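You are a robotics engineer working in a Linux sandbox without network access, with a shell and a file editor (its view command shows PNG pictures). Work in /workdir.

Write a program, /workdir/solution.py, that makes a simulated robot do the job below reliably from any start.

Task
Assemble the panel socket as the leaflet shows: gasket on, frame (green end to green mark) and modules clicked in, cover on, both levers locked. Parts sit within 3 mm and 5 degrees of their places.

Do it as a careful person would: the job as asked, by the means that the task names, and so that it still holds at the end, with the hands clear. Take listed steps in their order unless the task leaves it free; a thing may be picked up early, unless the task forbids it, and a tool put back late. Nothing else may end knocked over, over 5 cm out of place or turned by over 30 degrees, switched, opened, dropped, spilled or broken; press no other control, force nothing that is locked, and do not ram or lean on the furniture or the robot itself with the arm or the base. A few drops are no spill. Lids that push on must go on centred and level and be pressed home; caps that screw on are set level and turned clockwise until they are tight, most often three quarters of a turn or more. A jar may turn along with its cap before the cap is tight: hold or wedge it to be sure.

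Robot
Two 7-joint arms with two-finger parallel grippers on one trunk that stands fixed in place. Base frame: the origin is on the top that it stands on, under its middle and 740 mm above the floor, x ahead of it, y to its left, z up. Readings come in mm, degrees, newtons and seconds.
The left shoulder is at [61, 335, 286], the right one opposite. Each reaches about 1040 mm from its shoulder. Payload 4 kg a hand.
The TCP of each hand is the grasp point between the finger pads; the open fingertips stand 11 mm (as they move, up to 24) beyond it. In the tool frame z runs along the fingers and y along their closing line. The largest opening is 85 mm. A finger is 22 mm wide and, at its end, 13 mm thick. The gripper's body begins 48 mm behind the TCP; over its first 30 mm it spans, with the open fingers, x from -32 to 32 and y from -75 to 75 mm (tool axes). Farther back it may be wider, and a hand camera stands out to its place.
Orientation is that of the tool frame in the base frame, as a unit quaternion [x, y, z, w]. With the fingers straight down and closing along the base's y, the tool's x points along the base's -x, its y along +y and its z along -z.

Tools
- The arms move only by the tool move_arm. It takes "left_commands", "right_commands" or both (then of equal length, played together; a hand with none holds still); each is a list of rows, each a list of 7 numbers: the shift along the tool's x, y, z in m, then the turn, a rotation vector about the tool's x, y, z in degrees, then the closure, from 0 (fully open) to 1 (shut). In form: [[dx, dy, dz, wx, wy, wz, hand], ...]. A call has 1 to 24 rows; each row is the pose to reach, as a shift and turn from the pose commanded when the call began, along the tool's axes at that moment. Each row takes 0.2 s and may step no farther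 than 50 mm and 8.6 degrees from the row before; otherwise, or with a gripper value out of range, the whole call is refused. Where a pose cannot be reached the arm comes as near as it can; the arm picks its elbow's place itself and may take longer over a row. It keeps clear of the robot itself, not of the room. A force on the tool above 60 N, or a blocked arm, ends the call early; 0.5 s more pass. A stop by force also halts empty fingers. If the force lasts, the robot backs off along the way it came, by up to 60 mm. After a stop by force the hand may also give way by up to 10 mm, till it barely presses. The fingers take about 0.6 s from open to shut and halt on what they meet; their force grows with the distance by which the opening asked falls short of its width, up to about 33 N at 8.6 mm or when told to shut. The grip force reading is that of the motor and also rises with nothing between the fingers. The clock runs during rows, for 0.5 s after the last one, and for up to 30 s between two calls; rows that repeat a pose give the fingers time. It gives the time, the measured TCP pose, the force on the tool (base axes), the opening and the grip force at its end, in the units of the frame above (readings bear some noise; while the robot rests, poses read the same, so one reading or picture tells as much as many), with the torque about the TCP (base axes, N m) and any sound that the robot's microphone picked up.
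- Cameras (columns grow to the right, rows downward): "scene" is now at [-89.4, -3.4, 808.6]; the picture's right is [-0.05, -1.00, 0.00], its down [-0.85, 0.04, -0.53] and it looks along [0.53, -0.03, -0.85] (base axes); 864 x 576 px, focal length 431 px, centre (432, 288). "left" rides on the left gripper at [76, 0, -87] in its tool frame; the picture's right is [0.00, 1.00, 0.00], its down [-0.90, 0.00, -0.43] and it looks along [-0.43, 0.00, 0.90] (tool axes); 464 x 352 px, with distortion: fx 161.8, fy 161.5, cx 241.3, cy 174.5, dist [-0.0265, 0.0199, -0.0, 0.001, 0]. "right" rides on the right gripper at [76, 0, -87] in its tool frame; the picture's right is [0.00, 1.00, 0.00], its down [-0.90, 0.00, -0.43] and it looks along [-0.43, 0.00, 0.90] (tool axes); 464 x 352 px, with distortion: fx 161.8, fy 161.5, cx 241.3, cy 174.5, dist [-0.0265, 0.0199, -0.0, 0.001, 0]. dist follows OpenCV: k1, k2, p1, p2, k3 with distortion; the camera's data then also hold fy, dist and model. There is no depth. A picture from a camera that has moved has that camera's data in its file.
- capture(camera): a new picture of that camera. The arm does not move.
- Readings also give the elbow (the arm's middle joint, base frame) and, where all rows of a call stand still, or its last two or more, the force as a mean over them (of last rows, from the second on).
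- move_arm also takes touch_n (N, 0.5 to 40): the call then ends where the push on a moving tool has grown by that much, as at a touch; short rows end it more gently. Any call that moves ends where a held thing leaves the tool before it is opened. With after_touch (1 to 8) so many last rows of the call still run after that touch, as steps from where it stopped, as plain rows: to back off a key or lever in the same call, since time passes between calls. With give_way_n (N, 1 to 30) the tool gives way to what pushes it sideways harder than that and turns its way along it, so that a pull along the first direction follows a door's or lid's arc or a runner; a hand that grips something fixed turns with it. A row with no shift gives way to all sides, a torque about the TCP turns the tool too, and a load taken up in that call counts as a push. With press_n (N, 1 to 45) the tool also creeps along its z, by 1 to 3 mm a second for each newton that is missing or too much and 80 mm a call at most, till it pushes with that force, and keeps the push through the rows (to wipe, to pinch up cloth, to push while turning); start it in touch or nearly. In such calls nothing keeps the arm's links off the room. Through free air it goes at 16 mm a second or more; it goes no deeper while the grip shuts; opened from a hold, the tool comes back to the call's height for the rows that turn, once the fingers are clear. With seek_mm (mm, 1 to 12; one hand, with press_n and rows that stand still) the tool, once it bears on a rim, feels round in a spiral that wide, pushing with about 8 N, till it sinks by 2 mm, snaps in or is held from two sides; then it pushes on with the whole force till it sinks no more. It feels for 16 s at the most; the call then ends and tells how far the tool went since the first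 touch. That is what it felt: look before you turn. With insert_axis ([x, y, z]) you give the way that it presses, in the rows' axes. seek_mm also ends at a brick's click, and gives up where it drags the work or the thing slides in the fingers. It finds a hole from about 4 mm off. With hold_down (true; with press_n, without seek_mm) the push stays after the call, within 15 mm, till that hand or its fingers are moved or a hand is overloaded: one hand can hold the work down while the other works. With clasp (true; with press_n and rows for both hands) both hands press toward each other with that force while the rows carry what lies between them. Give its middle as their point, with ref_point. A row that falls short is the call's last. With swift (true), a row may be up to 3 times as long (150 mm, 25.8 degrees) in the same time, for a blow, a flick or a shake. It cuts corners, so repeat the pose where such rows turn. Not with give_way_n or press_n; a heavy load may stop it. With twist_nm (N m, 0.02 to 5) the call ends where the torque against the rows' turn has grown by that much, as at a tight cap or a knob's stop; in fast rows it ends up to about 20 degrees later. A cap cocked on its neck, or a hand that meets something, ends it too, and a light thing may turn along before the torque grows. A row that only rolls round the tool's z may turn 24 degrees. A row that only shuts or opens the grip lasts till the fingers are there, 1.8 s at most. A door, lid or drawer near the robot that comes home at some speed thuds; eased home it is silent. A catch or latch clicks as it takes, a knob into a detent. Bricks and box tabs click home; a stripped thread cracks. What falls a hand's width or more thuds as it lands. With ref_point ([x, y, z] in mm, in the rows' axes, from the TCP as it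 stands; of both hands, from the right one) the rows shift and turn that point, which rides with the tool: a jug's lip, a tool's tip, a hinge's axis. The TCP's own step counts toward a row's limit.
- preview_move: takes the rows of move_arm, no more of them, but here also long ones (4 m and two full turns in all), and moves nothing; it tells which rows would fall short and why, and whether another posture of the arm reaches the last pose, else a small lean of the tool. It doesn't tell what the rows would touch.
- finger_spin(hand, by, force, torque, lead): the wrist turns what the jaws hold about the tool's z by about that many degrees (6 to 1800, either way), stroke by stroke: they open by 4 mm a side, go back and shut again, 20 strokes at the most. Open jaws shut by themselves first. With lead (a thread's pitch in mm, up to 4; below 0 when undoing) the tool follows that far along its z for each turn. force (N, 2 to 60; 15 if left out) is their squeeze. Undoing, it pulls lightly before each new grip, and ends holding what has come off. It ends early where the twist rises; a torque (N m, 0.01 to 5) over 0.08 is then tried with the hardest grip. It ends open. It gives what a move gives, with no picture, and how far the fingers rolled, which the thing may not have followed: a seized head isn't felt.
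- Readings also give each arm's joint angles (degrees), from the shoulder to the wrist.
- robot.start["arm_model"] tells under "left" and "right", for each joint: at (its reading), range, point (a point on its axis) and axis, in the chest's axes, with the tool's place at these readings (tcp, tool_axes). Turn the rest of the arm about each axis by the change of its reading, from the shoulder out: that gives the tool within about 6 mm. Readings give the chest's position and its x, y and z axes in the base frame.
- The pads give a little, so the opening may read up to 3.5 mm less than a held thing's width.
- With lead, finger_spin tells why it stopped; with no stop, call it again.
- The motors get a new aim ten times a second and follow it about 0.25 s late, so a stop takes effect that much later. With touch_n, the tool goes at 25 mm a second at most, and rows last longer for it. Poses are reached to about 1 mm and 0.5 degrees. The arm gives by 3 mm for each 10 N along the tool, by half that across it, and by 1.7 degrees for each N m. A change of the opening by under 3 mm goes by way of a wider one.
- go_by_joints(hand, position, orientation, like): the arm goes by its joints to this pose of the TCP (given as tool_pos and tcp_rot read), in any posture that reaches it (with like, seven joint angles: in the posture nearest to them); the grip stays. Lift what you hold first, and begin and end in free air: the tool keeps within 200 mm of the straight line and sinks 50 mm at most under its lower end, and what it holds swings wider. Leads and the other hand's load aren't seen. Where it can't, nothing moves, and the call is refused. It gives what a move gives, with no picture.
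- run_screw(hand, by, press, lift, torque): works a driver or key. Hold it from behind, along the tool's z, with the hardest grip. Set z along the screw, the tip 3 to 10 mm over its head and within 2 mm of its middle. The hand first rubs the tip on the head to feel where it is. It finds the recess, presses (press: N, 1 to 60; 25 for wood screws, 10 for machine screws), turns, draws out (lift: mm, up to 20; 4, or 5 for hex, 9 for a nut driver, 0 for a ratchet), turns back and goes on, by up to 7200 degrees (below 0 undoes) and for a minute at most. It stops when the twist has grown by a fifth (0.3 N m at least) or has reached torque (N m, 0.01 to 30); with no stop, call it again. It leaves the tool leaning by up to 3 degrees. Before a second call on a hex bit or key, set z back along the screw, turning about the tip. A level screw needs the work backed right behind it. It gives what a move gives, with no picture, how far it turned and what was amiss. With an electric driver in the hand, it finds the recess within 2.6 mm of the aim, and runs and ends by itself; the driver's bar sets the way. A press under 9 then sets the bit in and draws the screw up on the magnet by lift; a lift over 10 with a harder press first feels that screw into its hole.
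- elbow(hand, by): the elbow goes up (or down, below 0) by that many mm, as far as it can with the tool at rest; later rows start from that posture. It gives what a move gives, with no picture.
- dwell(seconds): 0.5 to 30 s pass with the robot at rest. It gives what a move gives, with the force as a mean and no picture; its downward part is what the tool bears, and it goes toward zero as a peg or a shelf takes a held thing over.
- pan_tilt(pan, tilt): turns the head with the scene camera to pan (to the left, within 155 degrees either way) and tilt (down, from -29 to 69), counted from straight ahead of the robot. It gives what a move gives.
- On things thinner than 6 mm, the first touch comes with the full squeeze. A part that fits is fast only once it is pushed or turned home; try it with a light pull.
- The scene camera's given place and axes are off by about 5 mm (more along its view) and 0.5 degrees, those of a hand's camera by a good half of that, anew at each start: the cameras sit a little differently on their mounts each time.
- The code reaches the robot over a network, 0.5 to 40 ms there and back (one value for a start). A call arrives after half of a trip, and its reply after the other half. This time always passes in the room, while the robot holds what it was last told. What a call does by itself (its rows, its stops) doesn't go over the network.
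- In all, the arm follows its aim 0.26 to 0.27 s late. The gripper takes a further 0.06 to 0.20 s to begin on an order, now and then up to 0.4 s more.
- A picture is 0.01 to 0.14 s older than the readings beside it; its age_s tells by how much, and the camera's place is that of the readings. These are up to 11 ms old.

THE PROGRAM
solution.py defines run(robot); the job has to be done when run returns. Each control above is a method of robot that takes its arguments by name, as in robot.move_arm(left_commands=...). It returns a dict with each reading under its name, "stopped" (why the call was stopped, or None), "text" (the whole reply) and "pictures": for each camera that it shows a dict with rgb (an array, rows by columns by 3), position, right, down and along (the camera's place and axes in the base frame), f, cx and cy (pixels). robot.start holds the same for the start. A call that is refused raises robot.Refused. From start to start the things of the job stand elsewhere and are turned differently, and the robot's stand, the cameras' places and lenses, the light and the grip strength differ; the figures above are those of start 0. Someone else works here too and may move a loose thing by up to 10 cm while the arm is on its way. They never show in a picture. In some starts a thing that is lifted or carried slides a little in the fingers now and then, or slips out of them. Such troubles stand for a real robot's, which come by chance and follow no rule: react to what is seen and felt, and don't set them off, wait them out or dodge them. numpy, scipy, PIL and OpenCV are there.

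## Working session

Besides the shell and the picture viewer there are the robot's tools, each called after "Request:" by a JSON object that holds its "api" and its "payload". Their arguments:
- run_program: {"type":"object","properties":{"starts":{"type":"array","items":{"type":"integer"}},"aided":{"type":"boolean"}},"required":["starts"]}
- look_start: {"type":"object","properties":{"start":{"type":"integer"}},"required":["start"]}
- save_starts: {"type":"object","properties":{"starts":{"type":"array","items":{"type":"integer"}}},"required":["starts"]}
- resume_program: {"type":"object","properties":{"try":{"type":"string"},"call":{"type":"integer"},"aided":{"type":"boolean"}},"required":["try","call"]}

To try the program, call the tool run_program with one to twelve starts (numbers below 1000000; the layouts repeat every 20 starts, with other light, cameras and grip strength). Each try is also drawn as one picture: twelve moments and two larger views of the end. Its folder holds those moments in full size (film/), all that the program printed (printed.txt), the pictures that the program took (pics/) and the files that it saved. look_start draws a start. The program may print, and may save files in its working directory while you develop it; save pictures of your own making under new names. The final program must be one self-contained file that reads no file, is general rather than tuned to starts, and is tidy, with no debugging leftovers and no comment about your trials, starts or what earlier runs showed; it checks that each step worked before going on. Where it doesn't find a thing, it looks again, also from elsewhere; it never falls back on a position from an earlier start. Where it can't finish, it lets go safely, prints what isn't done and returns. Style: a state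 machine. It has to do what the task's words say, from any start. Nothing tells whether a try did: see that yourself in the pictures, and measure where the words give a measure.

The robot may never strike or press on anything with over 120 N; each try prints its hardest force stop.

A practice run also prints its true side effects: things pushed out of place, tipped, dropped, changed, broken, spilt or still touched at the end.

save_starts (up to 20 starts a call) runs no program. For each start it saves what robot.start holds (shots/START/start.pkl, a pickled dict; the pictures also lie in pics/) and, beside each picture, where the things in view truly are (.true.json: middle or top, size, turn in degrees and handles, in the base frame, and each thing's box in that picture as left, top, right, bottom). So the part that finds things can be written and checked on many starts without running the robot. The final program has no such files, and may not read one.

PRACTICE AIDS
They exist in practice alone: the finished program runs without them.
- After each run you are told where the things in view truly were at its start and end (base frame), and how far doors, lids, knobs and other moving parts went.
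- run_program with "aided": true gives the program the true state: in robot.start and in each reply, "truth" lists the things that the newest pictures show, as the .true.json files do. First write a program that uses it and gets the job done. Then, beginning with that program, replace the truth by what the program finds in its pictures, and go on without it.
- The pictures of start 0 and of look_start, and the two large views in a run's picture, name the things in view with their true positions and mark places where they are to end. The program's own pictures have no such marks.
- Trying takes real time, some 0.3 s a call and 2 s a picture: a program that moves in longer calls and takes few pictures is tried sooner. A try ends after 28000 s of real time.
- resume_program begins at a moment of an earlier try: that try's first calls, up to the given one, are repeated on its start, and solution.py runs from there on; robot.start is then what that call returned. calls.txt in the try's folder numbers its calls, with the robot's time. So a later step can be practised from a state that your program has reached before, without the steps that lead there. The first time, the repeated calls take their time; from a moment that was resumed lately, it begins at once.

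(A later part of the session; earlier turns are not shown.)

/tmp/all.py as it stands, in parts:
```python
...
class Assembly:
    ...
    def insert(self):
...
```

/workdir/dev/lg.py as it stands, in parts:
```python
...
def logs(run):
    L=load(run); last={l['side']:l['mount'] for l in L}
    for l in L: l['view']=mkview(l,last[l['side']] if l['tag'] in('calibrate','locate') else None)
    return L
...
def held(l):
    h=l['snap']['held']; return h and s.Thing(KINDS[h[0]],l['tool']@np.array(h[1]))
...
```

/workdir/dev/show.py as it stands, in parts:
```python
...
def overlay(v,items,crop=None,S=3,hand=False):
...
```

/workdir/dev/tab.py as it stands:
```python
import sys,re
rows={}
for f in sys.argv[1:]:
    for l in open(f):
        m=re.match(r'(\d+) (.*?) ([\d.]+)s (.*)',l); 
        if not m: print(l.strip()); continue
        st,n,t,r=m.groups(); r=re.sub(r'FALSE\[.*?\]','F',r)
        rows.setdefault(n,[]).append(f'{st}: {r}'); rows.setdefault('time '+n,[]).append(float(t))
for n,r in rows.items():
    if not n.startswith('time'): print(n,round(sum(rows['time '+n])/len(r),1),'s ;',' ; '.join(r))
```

```bash
cd /workdir; cat dev/hook.py dev/lg.py dev/show.py dev/truth.py dev/build.sh; cat runs/018_start1/printed.txt | head -150
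```

```text
# ---- development hooks
import pickle, time, traceback
np.set_printoptions(suppress=True, precision=1, linewidth=200)
LOG = []
class Dev:
    job = None; truth = []; t = 0; calls = 0; last = None
def say(*a): print(f'[{Dev.calls} {Dev.t:.0f}s]', *a)
def fmt(T): return f"{T[:3,3].round(1)} r{rotvec_between(np.eye(4),T).round(1)}"
def rel(T): return inverse(Dev.job.socket.pose) @ T
def snapshot(job):
    c = job.cell
    kinds = [SOCKET_KIND, LEAFLET_KIND, BOARD_KIND, STAND_KIND, FRAME_KIND, COVER_KIND, GASKET_KIND, *MODULE_KINDS]
    return dict(things=[(kinds.index(t.kind), t.pose.tolist(), t.rating, t.fitted) for t in c.things], floor=c.floor,
                arm=c.arms.index(c.arm), arms=[(a.aim.tolist(), a.mount.tolist(), a.opening) for a in c.arms],
                left=len(job.steps), levers=dict(job.open_levers), calls=Dev.calls,
                part=c.things.index(job.part) if job.part in c.things else None,
                held=c.held and (kinds.index(c.held.kind), c.held.pose.tolist()))
def restore(job, d):
    c = job.cell
    kinds = [SOCKET_KIND, LEAFLET_KIND, BOARD_KIND, STAND_KIND, FRAME_KIND, COVER_KIND, GASKET_KIND, *MODULE_KINDS]
    c.things = [Thing(kinds[k], np.array(p), r, f) for k, p, r, f in d['things']]; c.floor = d['floor']; c.arm = c.arms[d['arm']]
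    for a, (aim, mount, opening) in zip(c.arms, d['arms']): a.aim, a.mount, a.opening = np.array(aim), np.array(mount), opening
    job.socket = c.things[0]; K = {k.colour[0]: k for k in MODULE_KINDS}
    job.steps = steps_for(job.socket.pose, [K[x] for x in 'owbwpy'])[9 - d['left']:]; job.open_levers = d['levers']; Dev.calls = d['calls']
class Spy:
    def __init__(s, robot): s.r = robot; s.start = robot.start; s.Refused = robot.Refused
    def __getattr__(s, k):
        f = getattr(s.r, k)
        def call(**kw):
            Dev.calls += 1
            r = f(**kw); Dev.t = r.get('t', Dev.t); Dev.last = r
            if k == 'capture': Dev.truth = r.get('truth', [])
            if k == 'preview_move' and any('fall short' in x for x in r): say('   preview:', r['text'][:260].replace('\n', ' '))
            if r.get('stopped') or r.get('heard'): say('   ', k, r.get('heard') or '', (r.get('stopped') or '')[:110])
            return r
        return call
def true_of(thing, pose=None):
    m = apply(thing.pose if pose is None else pose, thing.kind.shape.middle); w = thing.kind.name.split()[0]
    c = [t for t in Dev.truth if w in t['name'] and (w != 'socket')]
    if not c: return ''
    t = min(c, key=lambda t: np.linalg.norm(m - t['centre']))
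    return f"err{(m - t['centre']).round(1)} tilt{t.get('tilt')}"
def wrap(cls, name, after=None, before=None):
    f = getattr(cls, name)
    def g(self, *a, **k):
        x = before(self, *a, **k) if before else None
        r = f(self, *a, **k)
        if after: after(self, r, x, *a, **k)
        return r
    setattr(cls, name, g)
def keepview(self, r, x, picture, arm=None):
    LOG.append(dict(tag=Dev.state, calls=Dev.calls, rgb=self.rgb.astype(np.uint8), f=self.focal, c=self.centre, lens=self.lens, tool=getattr(self, 'tool', None),
                    mount=arm and arm.mount, side=arm and arm.side, width=arm and arm.width, placed=getattr(self, 'placed', None), truth=Dev.truth, snap=snapshot(Dev.job)))
wrap(View, '__init__', keepview)
SNAPS = []
def enter(name):
    def before(self):
        Dev.state = name
        if name == 'choose': SNAPS.append(snapshot(self)); say('CHOOSE', self.steps[0].kind.name if self.steps else '', f'cpu{time.process_time():.0f}')
    return before
def report(name):
    def after(self, r, x):
        p = self.part
        if name == 'locate': say('located', fmt(self.socket.pose), [round(t.rating, 2) for t in self.cell.things])
        if name == 'calibrate': say('socket', fmt(self.socket.pose), [fmt(inverse(NOMINAL_MOUNT) @ a.mount) for a in self.cell.arms], ''.join(s.kind.name[0] for s in self.steps))
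        if name == 'survey': say('survey', ' '.join(f'{t.kind.name[:3]}{t.rating:.2f}{rel(shift(t.middle))[:2,3].round().astype(int)}' for t in self.cell.things))
        if name == 'look': say('  look', p.kind.name, f'{p.rating:.2f}', rel(shift(p.middle))[:3, 3].round(), f'tilt{tilt_of(p.pose):.0f}', true_of(p), len(self.views))
        if name == 'approach' and r is State.GRASP:
            q = self.plan; say('  plan', q.arm.side, self.after_grasp.name, f'cost{q.cost:.1f} g{q.grasp.cost:.1f} p{q.pick.cost:.1f} w{q.grasp.width} open{q.pick.opening} d{q.grasp.depth:.1f} lean{180-tilt_of(p.pose@q.grasp.tool):.0f} slide{q.pick.slide}')
        if name == 'press': say('  pressed', r.name, self.arm.heard_snap)
        if name in ('check', 'lock', 'search', 'set_down', 'recover'): say('  ', name, '->', r.name, true_of(p) if name == 'check' else [t.get('now') for t in Dev.truth if 'lever' in t['name']] if name == 'lock' else '')
    return after
for st in State: wrap(Assembly, st.name.lower(), report(st.name.lower()), enter(st.name.lower()))
wrap(Assembly, 'inspect', lambda s, r, x: say('    in hand', fmt(shift(-apply(x, s.cell.held.kind.shape.middle)) @ s.cell.held.pose @ shift(s.cell.held.kind.shape.middle) @ inverse(shift(-x[:3, 3]) @ x)), f'w{s.arm.width} sup{Dev.support:.2f}', true_of(s.cell.held, s.arm.pose @ s.cell.held.pose)), lambda s: s.cell.held.pose.copy())
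def moved(self, r, x, *a, **k):
    j = Dev.job
    if Dev.state == 'insert' and k.get('step') == 1.5: say('    down to', f'{j.height_over(j.step.seat):.1f}', self.force, (inverse(j.step.seat) @ self.pose @ j.cell.held.pose)[:2, 3])
    if Dev.state == 'press' and k.get('touch_n'): say('    press', f'{self.pose[2,3]-j.step.seat[2,3]-j.step.top-fingertip_reach(0):.1f}', self.force)
wrap(Arm, 'move', moved)
_fit = fit_shape
def fit_shape(*a, **k):
    f = _fit(*a, **k)
    if 'axes' in k: Dev.sups = (getattr(Dev, 'sups', []) + [f.support])[-18:]; Dev.support = max(Dev.sups)
    elif Dev.state in ('check', 'grasp', 'calibrate') or Dev.state == 'locate' and len(a) == 4: say('    fit', Dev.state, f'{f.support:.2f}', fmt(inverse(a[1]) @ f.pose))
    return f
_holes = holes_on
def holes_on(m, v, o):
    r = _holes(m, v, o)
    if m.pose[2, 2] < .7 or not r or r < .07: say('    holes', m.pose[:3, 2].round(1), r and round(r, 3))
    return r
RESUME = None
def run(robot):
    job = Dev.job = Assembly(Spy(robot)); Dev.state = ''
    if RESUME and 'arm_model' not in robot.start:
        restore(job, RESUME); job.unfold = lambda: State.CHOOSE
    try: job.run()
    except Exception: traceback.print_exc(); print(traceback.format_exc())
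    say('troubles', job.troubles, 'moves', job.moves, f'cpu{time.process_time():.0f}')
    pickle.dump(LOG, open('log.pkl', 'wb')); pickle.dump(SNAPS, open('snaps.pkl', 'wb'))
import sys; sys.path.insert(0,'/workdir/dev')
from t3 import *
KINDS=[s.SOCKET_KIND,s.LEAFLET_KIND,s.BOARD_KIND,s.STAND_KIND,s.FRAME_KIND,s.COVER_KIND,s.GASKET_KIND,*s.MODULE_KINDS]
def logs(run):
    L=load(run); last={l['side']:l['mount'] for l in L}
    for l in L: l['view']=mkview(l,last[l['side']] if l['tag'] in('calibrate','locate') else None)
    return L
def things(l): return [s.Thing(KINDS[k],np.array(p),r,f) for k,p,r,f in l['snap']['things']]
def held(l):
    h=l['snap']['held']; return h and s.Thing(KINDS[h[0]],l['tool']@np.array(h[1]))
def at(L,a,b=None): return [l for l in L if a<=l['calls']<=(b or a)]
def crop(v,p,r):
    c=v.project(np.array(p,float)).astype(int); H,W=v.rgb.shape[:2]; c=np.clip(c,r,[W-r,H-r]); return (c[0]-r,c[1]-r,c[0]+r,c[1]+r)
def fmt(T): return f"{T[:3,3].round(1)} r{s.rotvec_between(np.eye(4),T).round(1)}"
import sys; sys.path.insert(0,'/workdir'); sys.path.insert(0,'/workdir/dev')
import pickle, glob, numpy as np, cv2, types
from sheet import sheet
src=''.join(open(f).read() for f in sorted(glob.glob('/workdir/src/*.py')))
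s=types.ModuleType('s'); sys.modules['s']=s; exec(compile(src,'all','exec'),s.__dict__)
open('/tmp/all.py','w').write(src)
class FA:
    pass
ARMS={}
def mkview(l,mount=None,arm=None):
    pic=dict(rgb=l['rgb'],f=l['f'][0],fy=l['f'][1],cx=l['c'][0],cy=l['c'][1],dist=l['lens'])
    if l['side']:
        a=arm or FA(); a.pose=l['tool']; a.width=l['width']; a.side=l['side']
        if arm is None: a.mount=l['mount'] if mount is None else mount
        return s.View(pic,a)
    P=l['placed']; pic.update(position=P[:3,3],right=P[:3,0],down=P[:3,1],along=P[:3,2]); return s.View(pic)
def load(run): return pickle.load(open(glob.glob(f'/workdir/runs/{run}*/log.pkl')[0],'rb'))
def overlay(v,items,crop=None,S=3,hand=False):
    x0,y0,x1,y1=crop or (0,0,v.rgb.shape[1],v.rgb.shape[0])
    im=cv2.resize(v.rgb[y0:y1,x0:x1].astype(np.uint8),None,fx=S,fy=S,interpolation=cv2.INTER_CUBIC)
    tr=lambda q:(int(round((q[0]+.5-x0)*S-.5)),int(round((q[1]+.5-y0)*S-.5)))
    for shape,T in items:
        for q in v.edges_of(shape,T,[])[2]: cv2.circle(im,tr(q),1 if S>2 else 0,(255,0,255),-1)
    if hand:
        for b in v.hand.solids:
            c=s.apply(v.tool,s.surface_points(b,2)); 
            h=cv2.convexHull(np.array([tr(q) for q in np.clip(v.project(c),-500,1000)],np.int32)); cv2.polylines(im,[h],True,(0,255,0),1)
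    return im
import truth as TR
def dataset():
    out={}
    for f in sorted(glob.glob('/workdir/runs/01[567]_start*/log.pkl')):
        st=int(f.split('start')[1].split('/')[0]); out[st]=f
    return out
def loadset(st):
    L=pickle.load(open(dataset()[st],'rb'))
    for l in L:
        if l['side']: l['mount']=[m for m in L if m['side']==l['side']][-1]['mount'] if [m for m in L if m['side']==l['side']][-1]['tag']!='cal' else l['mount']
        l['view']=mkview(l)
    x,y,a=TR.socket(st)
    return L,s.flat(round(x/35.355)*35.355,round(y/35.355)*35.355,0,a),TR.things(st)
import json,pickle,numpy as np
def things(s):
    seen={}
    for c in ['scene','left','right']:
        for t in json.load(open(f'/workdir/shots/{s%20}/pics/000_{c}.true.json'))['things']:
            seen.setdefault((t['name'],tuple(t['centre'])),t)
    return list(seen.values())
def socket(s):
    T={t['name']:t for t in things(s)}
    l,r=T.get('left locking lever'),T.get('right locking lever')
    if l and r:
        a,b=np.array(l['pivot']),np.array(r['pivot']); c=(a+b)/2; d=b-a
        return c[0],c[1],round(np.degrees(np.arctan2(d[1],d[0]))/45)*45
    t=l or r; ax=np.array(t['axis']); d=np.cross(ax,[0,0,1]); c=np.array(t['pivot'])-40*d
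    if l: d=-d
    return c[0],c[1],round(np.degrees(np.arctan2(d[1],d[0]))/45)*45
if __name__=='__main__':
    for s in range(20):
        x,y,a=socket(s); R=np.array([[np.cos(np.radians(a)),-np.sin(np.radians(a))],[np.sin(np.radians(a)),np.cos(np.radians(a))]])
        out=[]
        for t in things(s):
            if 'lever' in t['name']: continue
            n=t['name'].split(); n=n[0][:3] if n[-1]=='module' else n[-1][:4]
            p=(np.array(t['centre'][:2])-[x,y])@R
            out.append(f"{n}({p[0]:.0f},{p[1]:.0f}"+(f",y{t['yaw']-a:.0f}" if n in('leaf','boar','stan') else '')+(f",t{t['tilt']}" if t['tilt'] else '')+")")
        print(s,(round(x),round(y),a),' '.join(out))
#!/bin/bash
cd /workdir; cat src/*.py "$@" > solution.py; python3 -m py_compile solution.py
[15 29s]     fit locate 0.58 [-0.1 -0.7  0. ] r[-0.   0.   0.1]
[15 29s] located [528.4  34.6   0. ] r[-0.  -0.  44.9] [0.29, 0.57]
[31 51s]     fit calibrate 0.89 [ 2.1 -0.5 -0. ] r[-0.  -0.   0.2]
[31 51s]     fit calibrate 0.66 [-2.1  0.5 -0. ] r[0.  0.  0.2]
[51 79s]     fit calibrate 0.85 [-0.  -0.1 -0. ] r[-0.  -0.  -0.1]
[51 79s]     fit calibrate 0.65 [0.  0.1 0. ] r[ 0.   0.  -0.1]
[51 79s] socket [530.3  35.7   0. ] r[-0. -0. 45.] ['[ 1.4  1.  -0.3] r[ 0.4 -0.5 -0.1]', '[ 2.1  2.2 -6.1] r[ 0.3 -0.3  0.4]'] gfowbwpyc
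[80 114s] survey soc0.29[0 0] lea0.57[ 92 418] boa0.31[253  77] sta0.67[-235   31] fra0.60[253  83] cov0.79[253 168] gas0.74[254  -2] ora0.86[-151  205] yel0.74[153 -79] blu0.58[-262  175] pur0.60[-252  245] whi0.81[72 80] whi0.79[  2 177]
[80 114s] CHOOSE gasket cpu68
[89 152s]   look gasket 0.84 [254.  -1.  16.] tilt0 err[-0.6  0.4 -0.5] tilt0 2
[92 160s]   plan left INSERT cost1.2 g0.6 p0.0 w52.0 open68.0 d7.0 lean0 slide[0. 0. 0.]
[94 161s]     fit grasp 0.79 [-0.8 -0.7 -0. ] r[-0.  -0.   0.1]
[94 161s]     fit grasp 0.75 [ 0.7  0.5 -0. ] r[-0.  -0.  -0.1]
[100 170s]     in hand [-0.8 -0.   0.6] r[ 0.  -0.5 -0. ] w52.1 sup0.86 err[-0.9 -0.3 -0.7] tilt0
[105 176s]     in hand [-0.1 -0.1  0.6] r[0.  0.7 0. ] w52.1 sup0.85 err[-0.5 -1.2 -1.7] tilt1
[112 186s]     down to 3.9 [-2.  -1.5  1.3] [-1.  -0.9]
[122 195s]     fit check 0.86 [-0.6  0.1 -1.6] r[ 0.4 -0.  -0.2]
[122 195s]    check -> CHOOSE err[-0.7  0.7 -0.5] tilt0
[122 195s] CHOOSE frame cpu76
[132 204s]   look frame 0.59 [252.  81.  21.] tilt8 err[-0.2 -3.8 -3.7] tilt0 2
[134 236s]   plan left INSERT cost3.2 g0.0 p3.1 w36.6 open52.6 d8.0 lean8 slide[-18.4 -18.4   0. ]
[136 238s]     fit grasp 0.66 [-0.9  0.1  0. ] r[ 0.   0.1 -0.3]
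[136 238s]     fit grasp 0.60 [ 0.6 -0.1 -0. ] r[-0.  -0.   0.2]
[142 247s]     in hand [0.9 0.3 0.3] r[ 0.5  0.9 -0.6] w37.4 sup0.63 err[-0.7 -2.4 -0. ] tilt1
[146 252s]     in hand [0.1 0.1 0. ] r[ 0.5  0.  -0.7] w37.4 sup0.67 err[ 0.  -1.8 -1.1] tilt7
[152 261s]     down to 7.0 [-2.3  1.7 12.2] [-0.2 -0.5]
[155 264s]     in hand [-0.1 -0.   0. ] r[ 0.5 -0.2 -0.3] w37.4 sup0.71 err[-0.9 -2.3 -1.5] tilt7
[162 274s]     down to 7.0 [-1.2  0.8 11.6] [-0.5 -1.1]
[165 276s]     in hand [ 0.1  0.  -0.2] r[ 0.5  0.  -0.3] w37.4 sup0.74 err[-0.4 -2.1 -0.2] tilt6
[169 283s]     down to 8.4 [-3.4  0.3 11.6] [ 0.3 -1.2]
[172 285s]     in hand [ 0.3  0.  -0.3] r[ 0.3  0.8 -0.2] w37.4 sup0.75 err[-0.2 -1.7 -0.5] tilt5
[175 292s]     down to 7.5 [-1.2  2.3 11.2] [-0.2 -0.9]
[178 294s]     in hand [-0.2 -0.1  0. ] r[ 0.2 -0.7  0. ] w37.4 sup0.76 err[-0.3 -1.8 -0.8] tilt4
[180 300s]     down to 7.9 [-4.5  2.4 11.3] [-0.6 -1.8]
[183 302s]     in hand [0.1 0.1 0. ] r[0.3 1.3 0.4] w37.4 sup0.75 err[-0.4 -1.6 -0.5] tilt3
[188 310s]     move_arm  stopped in row 10 (left hand): the force on the tool changed by as much as was asked; the commanded pose now l
[188 310s]     down to 8.5 [-0.5  0.1  0.5] [-0.4  1.1]
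[191 312s]     in hand [ 0.2 -0.1 -0.2] r[0.2 0.3 0.3] w37.4 sup0.78 err[-0.3 -2.2 -0.3] tilt3
[198 322s]     down to 7.5 [-3.  -1.1  9.5] [ 0.7 -1.7]
[201 324s]     in hand [ 0.1 -0.3 -0.1] r[-0.1  1.6  0.2] w36.9 sup0.77 err[-0.9 -2.  -0.4] tilt1
[204 331s]     down to 6.8 [0.3 3.  9.4] [-0.4 -0.9]
insert: the frame doesn't go in
[206 333s]    recover -> SET_DOWN 
[211 340s]     in hand [-0.3 -0.2  0.2] r[-0.1  0.2  0.3] w36.9 sup0.83 err[-1.4 -1.4 -0.4] tilt0
[213 345s]     move_arm  stopped in row 10 (left hand): the force on the tool changed by as much as was asked; the commanded pose now l
[215 347s]    set_down -> LOOK 
[223 354s]   look frame 0.75 [101. 174.  11.] tilt0 err[-1.8 -1.  -0. ] tilt0 2
[225 362s]   plan left INSERT cost0.1 g0.0 p0.0 w36.6 open52.6 d12.0 lean0 slide[0. 0. 0.]
[227 363s]     fit grasp 0.81 [ 0.1 -0.9 -0. ] r[-0.   0.  -0.1]
[227 363s]     fit grasp 0.73 [-0.1  0.7 -0. ] r[ 0.  -0.   0.3]
[233 372s]     in hand [-0.3  0.2  0.4] r[-0.   0.  -0.1] w36.7 sup0.85 err[-1.6 -1.1 -0.2] tilt0
[237 376s]     in hand [ 0.1 -0.   0. ] r[-0.1  0.3  0.1] w36.7 sup0.80 err[-0.7 -1.3 -0.8] tilt0
[241 384s]     down to -0.4 [-2.3  0.1  7.2] [-0.6 -0.5]
[246 392s]     move_arm snap 
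[246 392s]     press -0.2 [-2.9  2.4 10.2]
[247 393s]   pressed CHECK True
[255 400s]     fit check 0.74 [-0.6 -0.7  0.2] r[-0.4 -0.6 -0.2]
[255 400s]    check -> CHOOSE err[-0.7 -0.3  0. ] tilt0
[255 400s] CHOOSE orange module cpu170
[264 410s]   look orange module 0.82 [-152.  205.   17.] tilt0 err[-0.6 -0.2 -0. ] tilt0 2
[266 414s]   plan left INSERT cost0.1 g0.0 p0.0 w30.0 open46.0 d15.0 lean0 slide[0. 0. 0.]
[268 415s]     fit grasp 0.82 [ 0.3 -0.1 -0. ] r[-0.   0.   2.9]
[268 415s]     fit grasp 0.81 [-0.3  0.1 -0. ] r[ 0.   0.  -2.7]
[273 423s]     in hand [-0.9  0.  -0. ] r[ 0.1 -0.2 -0.2] w29.9 sup0.83 err[-1.3 -0.5  0.2] tilt0
[278 429s]     in hand [-1.2 -0.   0. ] r[ 0.   7.8 -0. ] w29.9 sup0.77 err[-1.6 -1.6  0.7] tilt0
[282 435s]     down to 15.1 [-0.7 -1.5  3. ] [-0.4 -0.2]
[287 443s]     move_arm snap 
[287 443s]     press -0.2 [-3.6 -1.4 10.7]
[288 444s]   pressed CHOOSE True
[288 444s] CHOOSE white module cpu176
[297 454s]   look white module 0.68 [72. 85. 19.] tilt15 err[-3.3  3.4  1.6] tilt0 2
[300 463s]   plan left INSERT cost0.2 g0.1 p0.0 w30.0 open46.0 d11.0 lean15 slide[0. 0. 0.]
[302 464s]     fit grasp 0.61 [-0.6 -0.1  0.2] r[-0.2  0.1 -0.7]
[302 464s]     fit grasp 0.66 [ 0.6  0.1 -0.1] r[ 0.2 -0.1  0.8]
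[309 473s]     in hand [ 4.  0. -0.] r[-0.6 10.9  0.3] w30.4 sup0.55 err[-0.   1.   1.2] tilt1
[314 480s]     in hand [ 0.   0.3 -0. ] r[-0.8  2.1  0.6] w30.4 sup0.69 err[-1.3  0.3  0.9] tilt5
[316 485s]     down to 17.3 [-4.   1.1  8.3] [-0.8  0.1]
[319 487s]     in hand [ 0.1 -0.   0. ] r[-0.3  0.4  0.3] w30.4 sup0.74 err[-1.   0.2  0.8] tilt3
[323 494s]     down to 17.5 [-4.3  2.4 10.3] [-0.6 -0. ]
[326 496s]     in hand [-0.   0.1 -0. ] r[-0.3 -0.3  0.2] w30.4 sup0.73 err[-1.1  0.3  0.7] tilt3
[334 507s]     down to 18.3 [-3.2  1.   9.5] [-0.  -0.9]
[337 509s]     in hand [0.1 0.1 0. ] r[-0.3 -0.4  0. ] w30.4 sup0.77 err[-0.7 -0.5  0.5] tilt2
[341 516s]     down to 14.1 [-1.8  1.3  2.8] [-1.3  0.5]
[346 524s]     move_arm snap 
[346 524s]     press -0.2 [-0.8  1.3 12.7]
[347 525s]   pressed CHOOSE True
[347 525s] CHOOSE blue module cpu187
[356 535s]   look blue module 0.62 [-263.  175.   17.] tilt0 err[-1.1  0.3 -0. ] tilt0 2
[358 540s]   plan left INSERT cost0.1 g0.1 p0.0 w30.0 open46.0 d11.0 lean0 slide[0. 0. 0.]
[360 541s]     fit grasp 0.80 [-0.1 -0.6 -0. ] r[-0.   0.   1.1]
[360 541s]     fit grasp 0.76 [ 0.1  0.2 -0. ] r[ 0.   0.  -1.8]
[366 550s]     in hand [-1.9  0.   3.9] r[-0.  -0.4  0. ] w30.0 sup0.88 err[-3.1 -0.7 -3.5] tilt0
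[370 555s]     in hand [ 0.1 -0.1  0. ] r[ 0.   0.3 -0. ] w30.0 sup0.71 err[-2.2 -1.7 -3.7] tilt1
[373 561s]     down to 15.2 [-0.2  0.2  2.5] [ 0.4 -0.9]
[378 568s]     press 15.7 [-9.1  5.9 32.2]
[379 571s]     move_arm  stopped in row 8 (left hand): the force on the tool passed its limit at 62 N (the readings are from after the 
[379 571s]     press 16.5 [-1.3  2.9  6.8]
press: the blue module doesn't go home
[383 574s]    recover -> CHOOSE 
[383 574s] CHOOSE blue module cpu194
look: the blue module is no longer where it was
[397 591s]    recover -> CHOOSE 
[397 591s] CHOOSE blue module cpu200
search: the blue module isn't found
[428 624s]    recover -> CHOOSE 
[428 624s] CHOOSE blue module cpu203
search: the blue module isn't found
[456 655s]    recover -> CHOOSE 
[456 655s] CHOOSE blue module cpu207
search: the blue module isn't found
[498 716s]    recover -> CHOOSE 
[498 716s] CHOOSE blue module cpu219
search: the blue module isn't found
[531 758s]    recover -> CHOOSE 
[531 758s] CHOOSE blue module cpu223
search: the blue module isn't found
[560 788s]    recover -> CHOOSE 
[560 788s] CHOOSE blue module cpu227
search: the blue module isn't found
[586 819s]    recover -> CHOOSE 
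[586 819s] CHOOSE blue module cpu232
search: the blue module isn't found
[622 865s]    recover -> CHOOSE 
[622 865s] CHOOSE blue module cpu242
search: the blue module isn't found
[648 899s]    recover -> CHOOSE 
[648 899s] CHOOSE blue module cpu251
search: the blue module isn't found
[676 933s]    recover -> CHOOSE 
[676 933s] CHOOSE blue module cpu257
search: the blue module isn't found
[703 965s]    recover -> CHOOSE 
[703 965s] CHOOSE blue module cpu263
search: the blue module isn't found
[730 998s]    recover -> CHOOSE 
[730 998s] CHOOSE blue module cpu268
search: the blue module isn't found
[758 1030s]    recover -> CHOOSE 
[758 1030s] CHOOSE blue module cpu273
search: the blue module isn't found
[786 1062s]    recover -> CHOOSE 
[786 1062s] CHOOSE blue module cpu278
search: the blue module isn't found
[814 1096s]    recover -> CHOOSE 
[814 1096s] CHOOSE blue module cpu284
search: the blue module isn't found
[851 1142s]    recover -> CHOOSE 
[851 1142s] CHOOSE blue module cpu292
[853 1146s]     move_arm thud 
search: the blue module isn't found
```

```bash
cd /workdir; python3 dev/truth.py; cat dev/t3.py dev/t5.py dev/both.sh; cat shots/1/pics/000_scene.true.json | head -c 2500
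```

```text
0 (460, -36, 45) gask(290,-62) cove(243,59,t9) fram(84,151) ora(-87,112) whi(-199,-80) blu(-100,201) whi(96,33) pur(-107,-79) yel(-340,88) leaf(30,363,y3) stan(-235,30,y0)
1 (530, 36, 45) gask(254,-1) cove(253,169) fram(255,84) ora(-151,204) whi(71,81) blu(-262,174) whi(1,178) pur(-252,245) yel(153,-78) leaf(87,363,y6) stan(-235,30,y0) boar(253,84,y0)
2 (460, 36, 135) gask(283,-2) cove(330,155,t9) fram(190,-107) ora(-158,-112) whi(-9,93) blu(-162,127) whi(45,78) pur(-76,-93) yel(-281,-106) leaf(-84,349,y8) boar(271,82,y8) stan(-235,30,y0)
3 (460, 36, 135) gask(234,-65) cove(380,89,t5) fram(-42,99,t8) ora(-128,109) whi(-101,-49,t90) blu(-61,-103) whi(-15,-96) pur(-153,163) yel(-238,150) leaf(-36,320,y9) stan(-235,30,y0) boar(257,17,y-16)
4 (389, 36, 135) gask(237,10) cove(315,136,t6) fram(199,-117) ora(-11,-74) whi(-62,82) blu(-44,140) whi(-253,-101) pur(-116,70) yel(-311,129) leaf(-126,295,y-7) stan(-235,30,y0) boar(232,96,y4)
5 (530, -36, 135) gask(257,-35) cove(320,64,t9) fram(69,164) ora(-127,36) whi(-130,-13) blu(-124,118) whi(-229,166) pur(-83,-109) yel(-150,221) leaf(-59,355,y-2) boar(258,49,y-1) stan(-235,30,y0)
6 (460, 36, 135) gask(204,-15) cove(154,155,t9) fram(13,140) ora(-361,24) whi(-164,-76) blu(47,-84) whi(-330,128) pur(-37,-108) yel(-94,89) leaf(-77,346,y0) stan(-235,30,y0) boar(211,69,y-6)
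7 (530, -36, 135) gask(211,-59) cove(66,103,t19) fram(245,4) ora(-382,43) whi(-8,-78) blu(-165,25) whi(-45,117) pur(10,221) yel(-180,151) leaf(-1,364,y-2) boar(231,23,y-14) stan(-196,33,y-6)
8 (530, -36, 135) gask(162,-72) cove(231,122,t17) fram(100,39,t16) ora(-359,-23) whi(-32,74) blu(-54,121) whi(-37,-95) pur(22,167) yel(-132,-59) leaf(45,347,y1) boar(189,8,y-18) stan(-235,30,y0)
9 (460, 36, 135) gask(230,14) cove(302,188,t8) fram(-57,-84) ora(-288,146) whi(-93,1) blu(-150,156) whi(107,81) pur(13,190) yel(-49,117) stan(-235,30,y0) leaf(-36,363,y-4) boar(230,99,y0)
10 (460, -36, 45) gask(301,-55) cove(133,45) fram(361,66,t4) ora(-28,134) whi(-122,115) blu(-185,252) whi(66,-110) pur(-147,-25,t14) yel(-349,-31) leaf(111,313,y11) stan(-231,44,y0) boar(268,24,y22)
11 (460, 36, 135) gask(288,-23) cove(80,141) fram(97,-91,t14) ora(-60,143) whi(-113,-64) blu(-122,113) whi(-209,-79) pur(-124,64) yel(-285,208) leaf(-117,364,y-2) boar(274,61,y10) stan(-235,30,y0)
12 (530, 36, 45) gask(190,-78) cove(292,137,t6) fram(200,6) ora(-235,149) whi(63,154) blu(-279,-89) whi(-298,125) pur(-129,33) yel(24,83) leaf(52,351,y5) stan(-235,30,y0) boar(199,6,y-6)
13 (530, -36, 135) gask(269,-67) cove(41,88,t19) fram(338,49,t19) ora(-110,119) whi(143,8) blu(-74,-105) whi(-362,62) pur(-119,43) yel(-291,161) leaf(-46,318,y8) boar(281,17,y-8)
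14 (530, -36, 135) gask(240,-21) cove(279,119,t12) fram(58,80,t28) ora(60,184) whi(-85,134) blu(-135,151) whi(-67,79) pur(-103,-0) yel(-121,54) leaf(98,343,y-5) boar(234,64,y4) stan(-235,30,y0)
15 (530, -36, 135) gask(279,-1) cove(204,156,t11) fram(346,140,t6) ora(-303,-85) whi(91,86) blu(-163,42,t90) whi(-129,98) pur(-119,-15) yel(-82,122) leaf(46,361,y-3) stan(-254,61,y-19) boar(267,83,y8)
16 (530, -36, 135) gask(225,-13) cove(37,72,t16) fram(285,66,t11) ora(-74,194) whi(-98,70) blu(-349,23) whi(85,-107) pur(-25,193) yel(-177,-69) leaf(-37,356,y0) stan(-235,30,y0) boar(228,71,y-2)
17 (530, -36, 135) gask(284,-39) cove(104,106) fram(334,40,t12) ora(-258,238) whi(-85,-95) blu(-347,61) whi(-8,-88) pur(-184,179) yel(-14,145) boar(281,46,y2) leaf(74,362,y-1) stan(-235,30,y0)
18 (460, 36, 135) gask(254,3) cove(85,144) fram(260,147,t15) ora(-8,147) whi(-375,-40) blu(-47,186) whi(-80,78) pur(-121,40) yel(-107,-25) leaf(-30,359,y-3) stan(-235,30,y0) boar(245,88,y6)
19 (460, 176, 45) gask(216,-19) cove(291,138) fram(262,53) ora(-84,136) whi(-349,22) blu(-100,10) whi(-76,189) pur(-153,-65) yel(105,-42) leaf(120,364,y-13) stan(-235,30,y0) boar(261,54,y-31) bloc(567,412) bin(571,460)
import sys,time; sys.path.insert(0,'dev')
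from show import *
np.set_printoptions(suppress=True,precision=1,linewidth=200)
KN={'gasket':s.GASKET_KIND,'socket cover':s.COVER_KIND,'module frame':s.FRAME_KIND,'module stand':s.STAND_KIND,'ribbed parts board':s.BOARD_KIND}
def kind_of(n): return KN.get(n) or {k.colour:k for k in s.MODULE_KINDS}.get(n.split()[0] if n.endswith('module') else '')
def err(th,T):
    c=[t for t in T if kind_of(t['name']) is th.kind]
    if not c: return 'n/a'
    t=min(c,key=lambda t:np.linalg.norm(th.middle-t['centre']))
    d=th.middle-t['centre']
    if np.linalg.norm(d)>25: return f'FALSE{th.middle.round(0)}'
    tl=s.tilt_of(th.pose); tl=min(tl,180-tl)
    return f"d{np.linalg.norm(d[:2]):.1f},z{d[2]:.0f},y{(s.yaw_of(th.pose)-t['yaw']+90)%180-90:.0f},t{tl-t['tilt']:.0f}"
def leaflet(T):
    lf=[t for t in T if t['name']=='leaflet'][0]
    return s.flat(*lf['centre'][:2],0,lf['yaw'])@s.shift(0,-95,4.3)@s.turn(60*s.X)
RB=s.Body(np.array([s.box(100,100,(0,100)),s.box((-130,110),70,(100,170)),s.box((-150,30),90,(100,700)),s.box((10,110),(280,380),(0,340)),s.box((10,110),(-280,-380),(0,340))]),np.eye(4))
if __name__=='__main__':
  names=sys.argv[1].split(',')
  for st in (list(map(int,sys.argv[2].split(','))) if len(sys.argv)>2 else dataset()):
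    L,S,T=loadset(st)
    V=[l['view'] for l in L if l['tag']=='survey']
    O=[RB,s.Body(s.SOCKET.solids,S),s.Body(s.LEAFLET.solids,leaflet(T))]
    for k in [*list(KN.values())[::-1],*s.MODULE_KINDS]:
        t0=time.time(); F=s.find(k,V,O,s.apply(S,[0,60,0]),480,8 if k.colour=='white' else 4)
        O+=[f.body for f in F[:2 if k.colour=='white' else 1] if f.rating>.3]
        if any(n in k.name for n in names): print(st,k.name,f'{time.time()-t0:.1f}s',' | '.join(f'{f.rating:.2f} {err(f,T)}' for f in F[:3 if k.colour=='white' else 2]))
import sys,time; sys.path.insert(0,'dev')
from t3 import *
for st in list(map(int,sys.argv[1].split(','))):
    L,S,T=loadset(st)
    N=[l for l in L if l['tag']=='near']
    def body(t):
        k=kind_of(t['name']); return s.Body(k.shape.solids,s.flat(*t['centre'],t['yaw'])@s.shift(-k.shape.middle))
    for t in T:
        k=kind_of(t['name']); V=[l['view'] for l in N if l['about']['centre']==t['centre']]
        if not V: continue
        O=[RB,s.Body(s.SOCKET.solids,S),s.Body(s.LEAFLET.solids,leaflet(T))]+[body(u) for u in T if u is not t and kind_of(u['name']) and u['tilt']<12]
        t0=time.time(); F=s.find(k,V,O,np.array(t['centre']),25,3); dt=time.time()-t0
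        x=''
        if F and k.is_module: x=' h'+'/'.join('-' if h is None else f'{h:.2f}' for h in [s.holes_on(F[0],e,V,O) for e in(1,-1)])
        if F and k.shape is s.FRAME:
            e=1 if abs((s.yaw_of(F[0].pose)-t['yaw']+180)%360-180)<90 else -1; x=f' g{s.green_at(F[0],e,V,O):.2f}/{s.green_at(F[0],-e,V,O):.2f}'
        print(st,k.name,f'{dt:.1f}s',' | '.join(f'{f.rating:.2f} {err(f,T)}' for f in F[:1])+x)
cd /workdir; export OMP_NUM_THREADS=1 OPENBLAS_NUM_THREADS=1; (python3 dev/$1.py $2 0,3,10,2,4,5 > /tmp/a.txt &  python3 dev/$1.py $2 7,8,13,14,15,16 > /tmp/b.txt; wait); python3 dev/tab.py /tmp/a.txt /tmp/b.txt
{"time_s": 0.0, "things": [{"name": "gasket", "centre": [711.0, 214.0, 17.0], "size": [124.0, 52.0, 5.0], "yaw": 45.0, "tilt": 0, "foot_top_z": [14.0, 19.0], "box": [437, 125, 477, 163]}, {"name": "socket cover", "centre": [590.0, 334.0, 35.0], "size": [124.0, 64.0, 41.0], "yaw": 45.0, "tilt": 0, "foot_top_z": [14.0, 55.0], "box": [377, 135, 418, 187]}, {"name": "module frame", "centre": [651.0, 275.0, 25.0], "size": [112.0, 37.0, 22.0], "yaw": 45.0, "tilt": 0, "foot_top_z": [14.0, 36.0], "box": [412, 133, 444, 171]}, {"name": "orange power module", "centre": [279.0, 73.0, 17.0], "size": [15.0, 30.0, 34.0], "yaw": -141.0, "tilt": 0, "foot_top_z": [0.0, 34.0], "box": [455, 291, 471, 308]}, {"name": "white signal module", "centre": [524.0, 143.0, 17.0], "size": [15.0, 30.0, 34.0], "yaw": -31.0, "tilt": 0, "foot_top_z": [0.0, 34.0], "box": [456, 194, 470, 213]}, {"name": "blue air module", "centre": [222.0, -27.0, 17.0], "size": [15.0, 30.0, 34.0], "yaw": 8.0, "tilt": 0, "foot_top_z": [0.0, 34.0], "box": [494, 330, 512, 345]}, {"name": "white signal module", "centre": [405.0, 162.0, 17.0], "size": [15.0, 30.0, 34.0], "yaw": 147.0, "tilt": 0, "foot_top_z":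 [0.0, 34.0], "box": [434, 231, 447, 250]}, {"name": "purple data module", "centre": [179.0, 30.0, 17.0], "size": [15.0, 30.0, 34.0], "yaw": 155.0, "tilt": 0, "foot_top_z": [0.0, 34.0], "box": [461, 339, 479, 359]}, {"name": "yellow brake module", "centre": [694.0, 89.0, 17.0], "size": [15.0, 30.0, 34.0], "yaw": -8.0, "tilt": 0, "foot_top_z": [0.0, 34.0], "box": [495, 150, 509, 167]}, {"name": "leaflet", "centre": [335.0, 354.0, 133.0], "size": [420.0, 193.0, 265.0], "yaw": 51.0, "tilt": 0, "foot_top_z": [0.0, 265.0], "box": [251, 105, 436, 341]}, {"name": "left locking lever", "centre": [478.0, -17.0, 52.0], "handles": [[472.0, -23.0, 49.0]], "moves": "turns", "axis": [0.71, -0.71, 0.0], "pivot": [502.0, 7.0, 52.0], "now": 45.0, "shut_open": [0.0, 45.0], "box": [507, 210, 542, 238]}, {"name": "module stand", "centre": [343.0, -110.0, 6.0], "size": [140.0, 130.0, 12.0], "yaw": 45.0, "tilt": 0, "foot_top_z": [0.0, 12.0], "box": [509, 264, 597, 341]}, {"name": "right locking lever", "centre": [582.0, 87.0, 52.0], "handles": [[589.0, 94.0, 49.0]], "moves": "turns", "axis": [-0.71, 0.71, 0.0], "pivot": [559.0, 64.0, 52.0], "now": 45.0, "shut_open": [0.0, 45.0], "box": [479, 172, 510, 198]}, {"name": "ribbed parts board", "centre": [650.0, 274.0, 7.0], "size": [144.0, 230.0, 14.0], "yaw": 45.0, "tilt": 0, "foot_to
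```

View /workdir/start0/pics/000_scene.png

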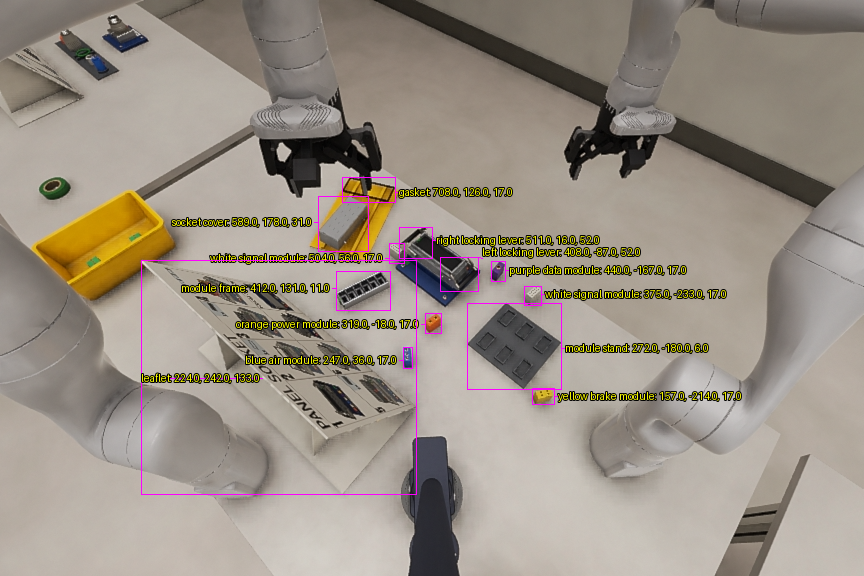

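```bash
cd /workdir; cat dev/sheet.py dev/tab.py; cat > dev/u1.py <<'E'
import sys; sys.path.insert(0,'/workdir/dev')
from lg import *
L=logs('018')
ims=[]
for l in L:
    if l['snap']['held'] and l['calls'] in (100,105,142,233,237,273,278,309,314,366,370,337):
        h=held(l); v=l['view']
        print(l['calls'],l['tag'],h.kind.name)
        ims.append(overlay(v,[(h.kind.shape,h.pose)],(150,120,340,352),S=2))
rows=[np.hstack(ims[i:i+4]) for i in range(0,12,4)]
cv2.imwrite('dev/v.png',np.vstack(rows)[...,::-1])
E
python3 dev/u1.py
```

```text
import sys,pickle,cv2,numpy as np
def sheet(ims,cols,out,scale=1,labels=None):
    ims=[cv2.resize(np.ascontiguousarray(i),None,fx=scale,fy=scale,interpolation=cv2.INTER_CUBIC) for i in ims]
    H=max(i.shape[0] for i in ims);W=max(i.shape[1] for i in ims)
    rows=(len(ims)+cols-1)//cols
    S=np.zeros((rows*H,cols*W,3),np.uint8)
    for k,i in enumerate(ims):
        if i.ndim==2: i=np.dstack([i]*3)
        i=np.clip(i,0,255).astype(np.uint8).copy()
        if labels: cv2.putText(i,str(labels[k]),(3,14),0,0.5,(255,0,255),1)
        S[k//cols*H:k//cols*H+i.shape[0],k%cols*W:k%cols*W+i.shape[1]]=i
    cv2.imwrite(out,S[:,:,::-1])
import sys,re
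rows={}
for f in sys.argv[1:]:
    for l in open(f):
        m=re.match(r'(\d+) (.*?) ([\d.]+)s (.*)',l); 
        if not m: print(l.strip()); continue
        st,n,t,r=m.groups(); r=re.sub(r'FALSE\[.*?\]','F',r)
        rows.setdefault(n,[]).append(f'{st}: {r}'); rows.setdefault('time '+n,[]).append(float(t))
for n,r in rows.items():
    if not n.startswith('time'): print(n,round(sum(rows['time '+n])/len(r),1),'s ;',' ; '.join(r))
100 grasp gasket
105 insert gasket
142 grasp frame
233 grasp frame
237 insert frame
273 grasp orange module
278 insert orange module
309 grasp white module
314 insert white module
337 insert white module
366 grasp blue module
370 insert blue module
```

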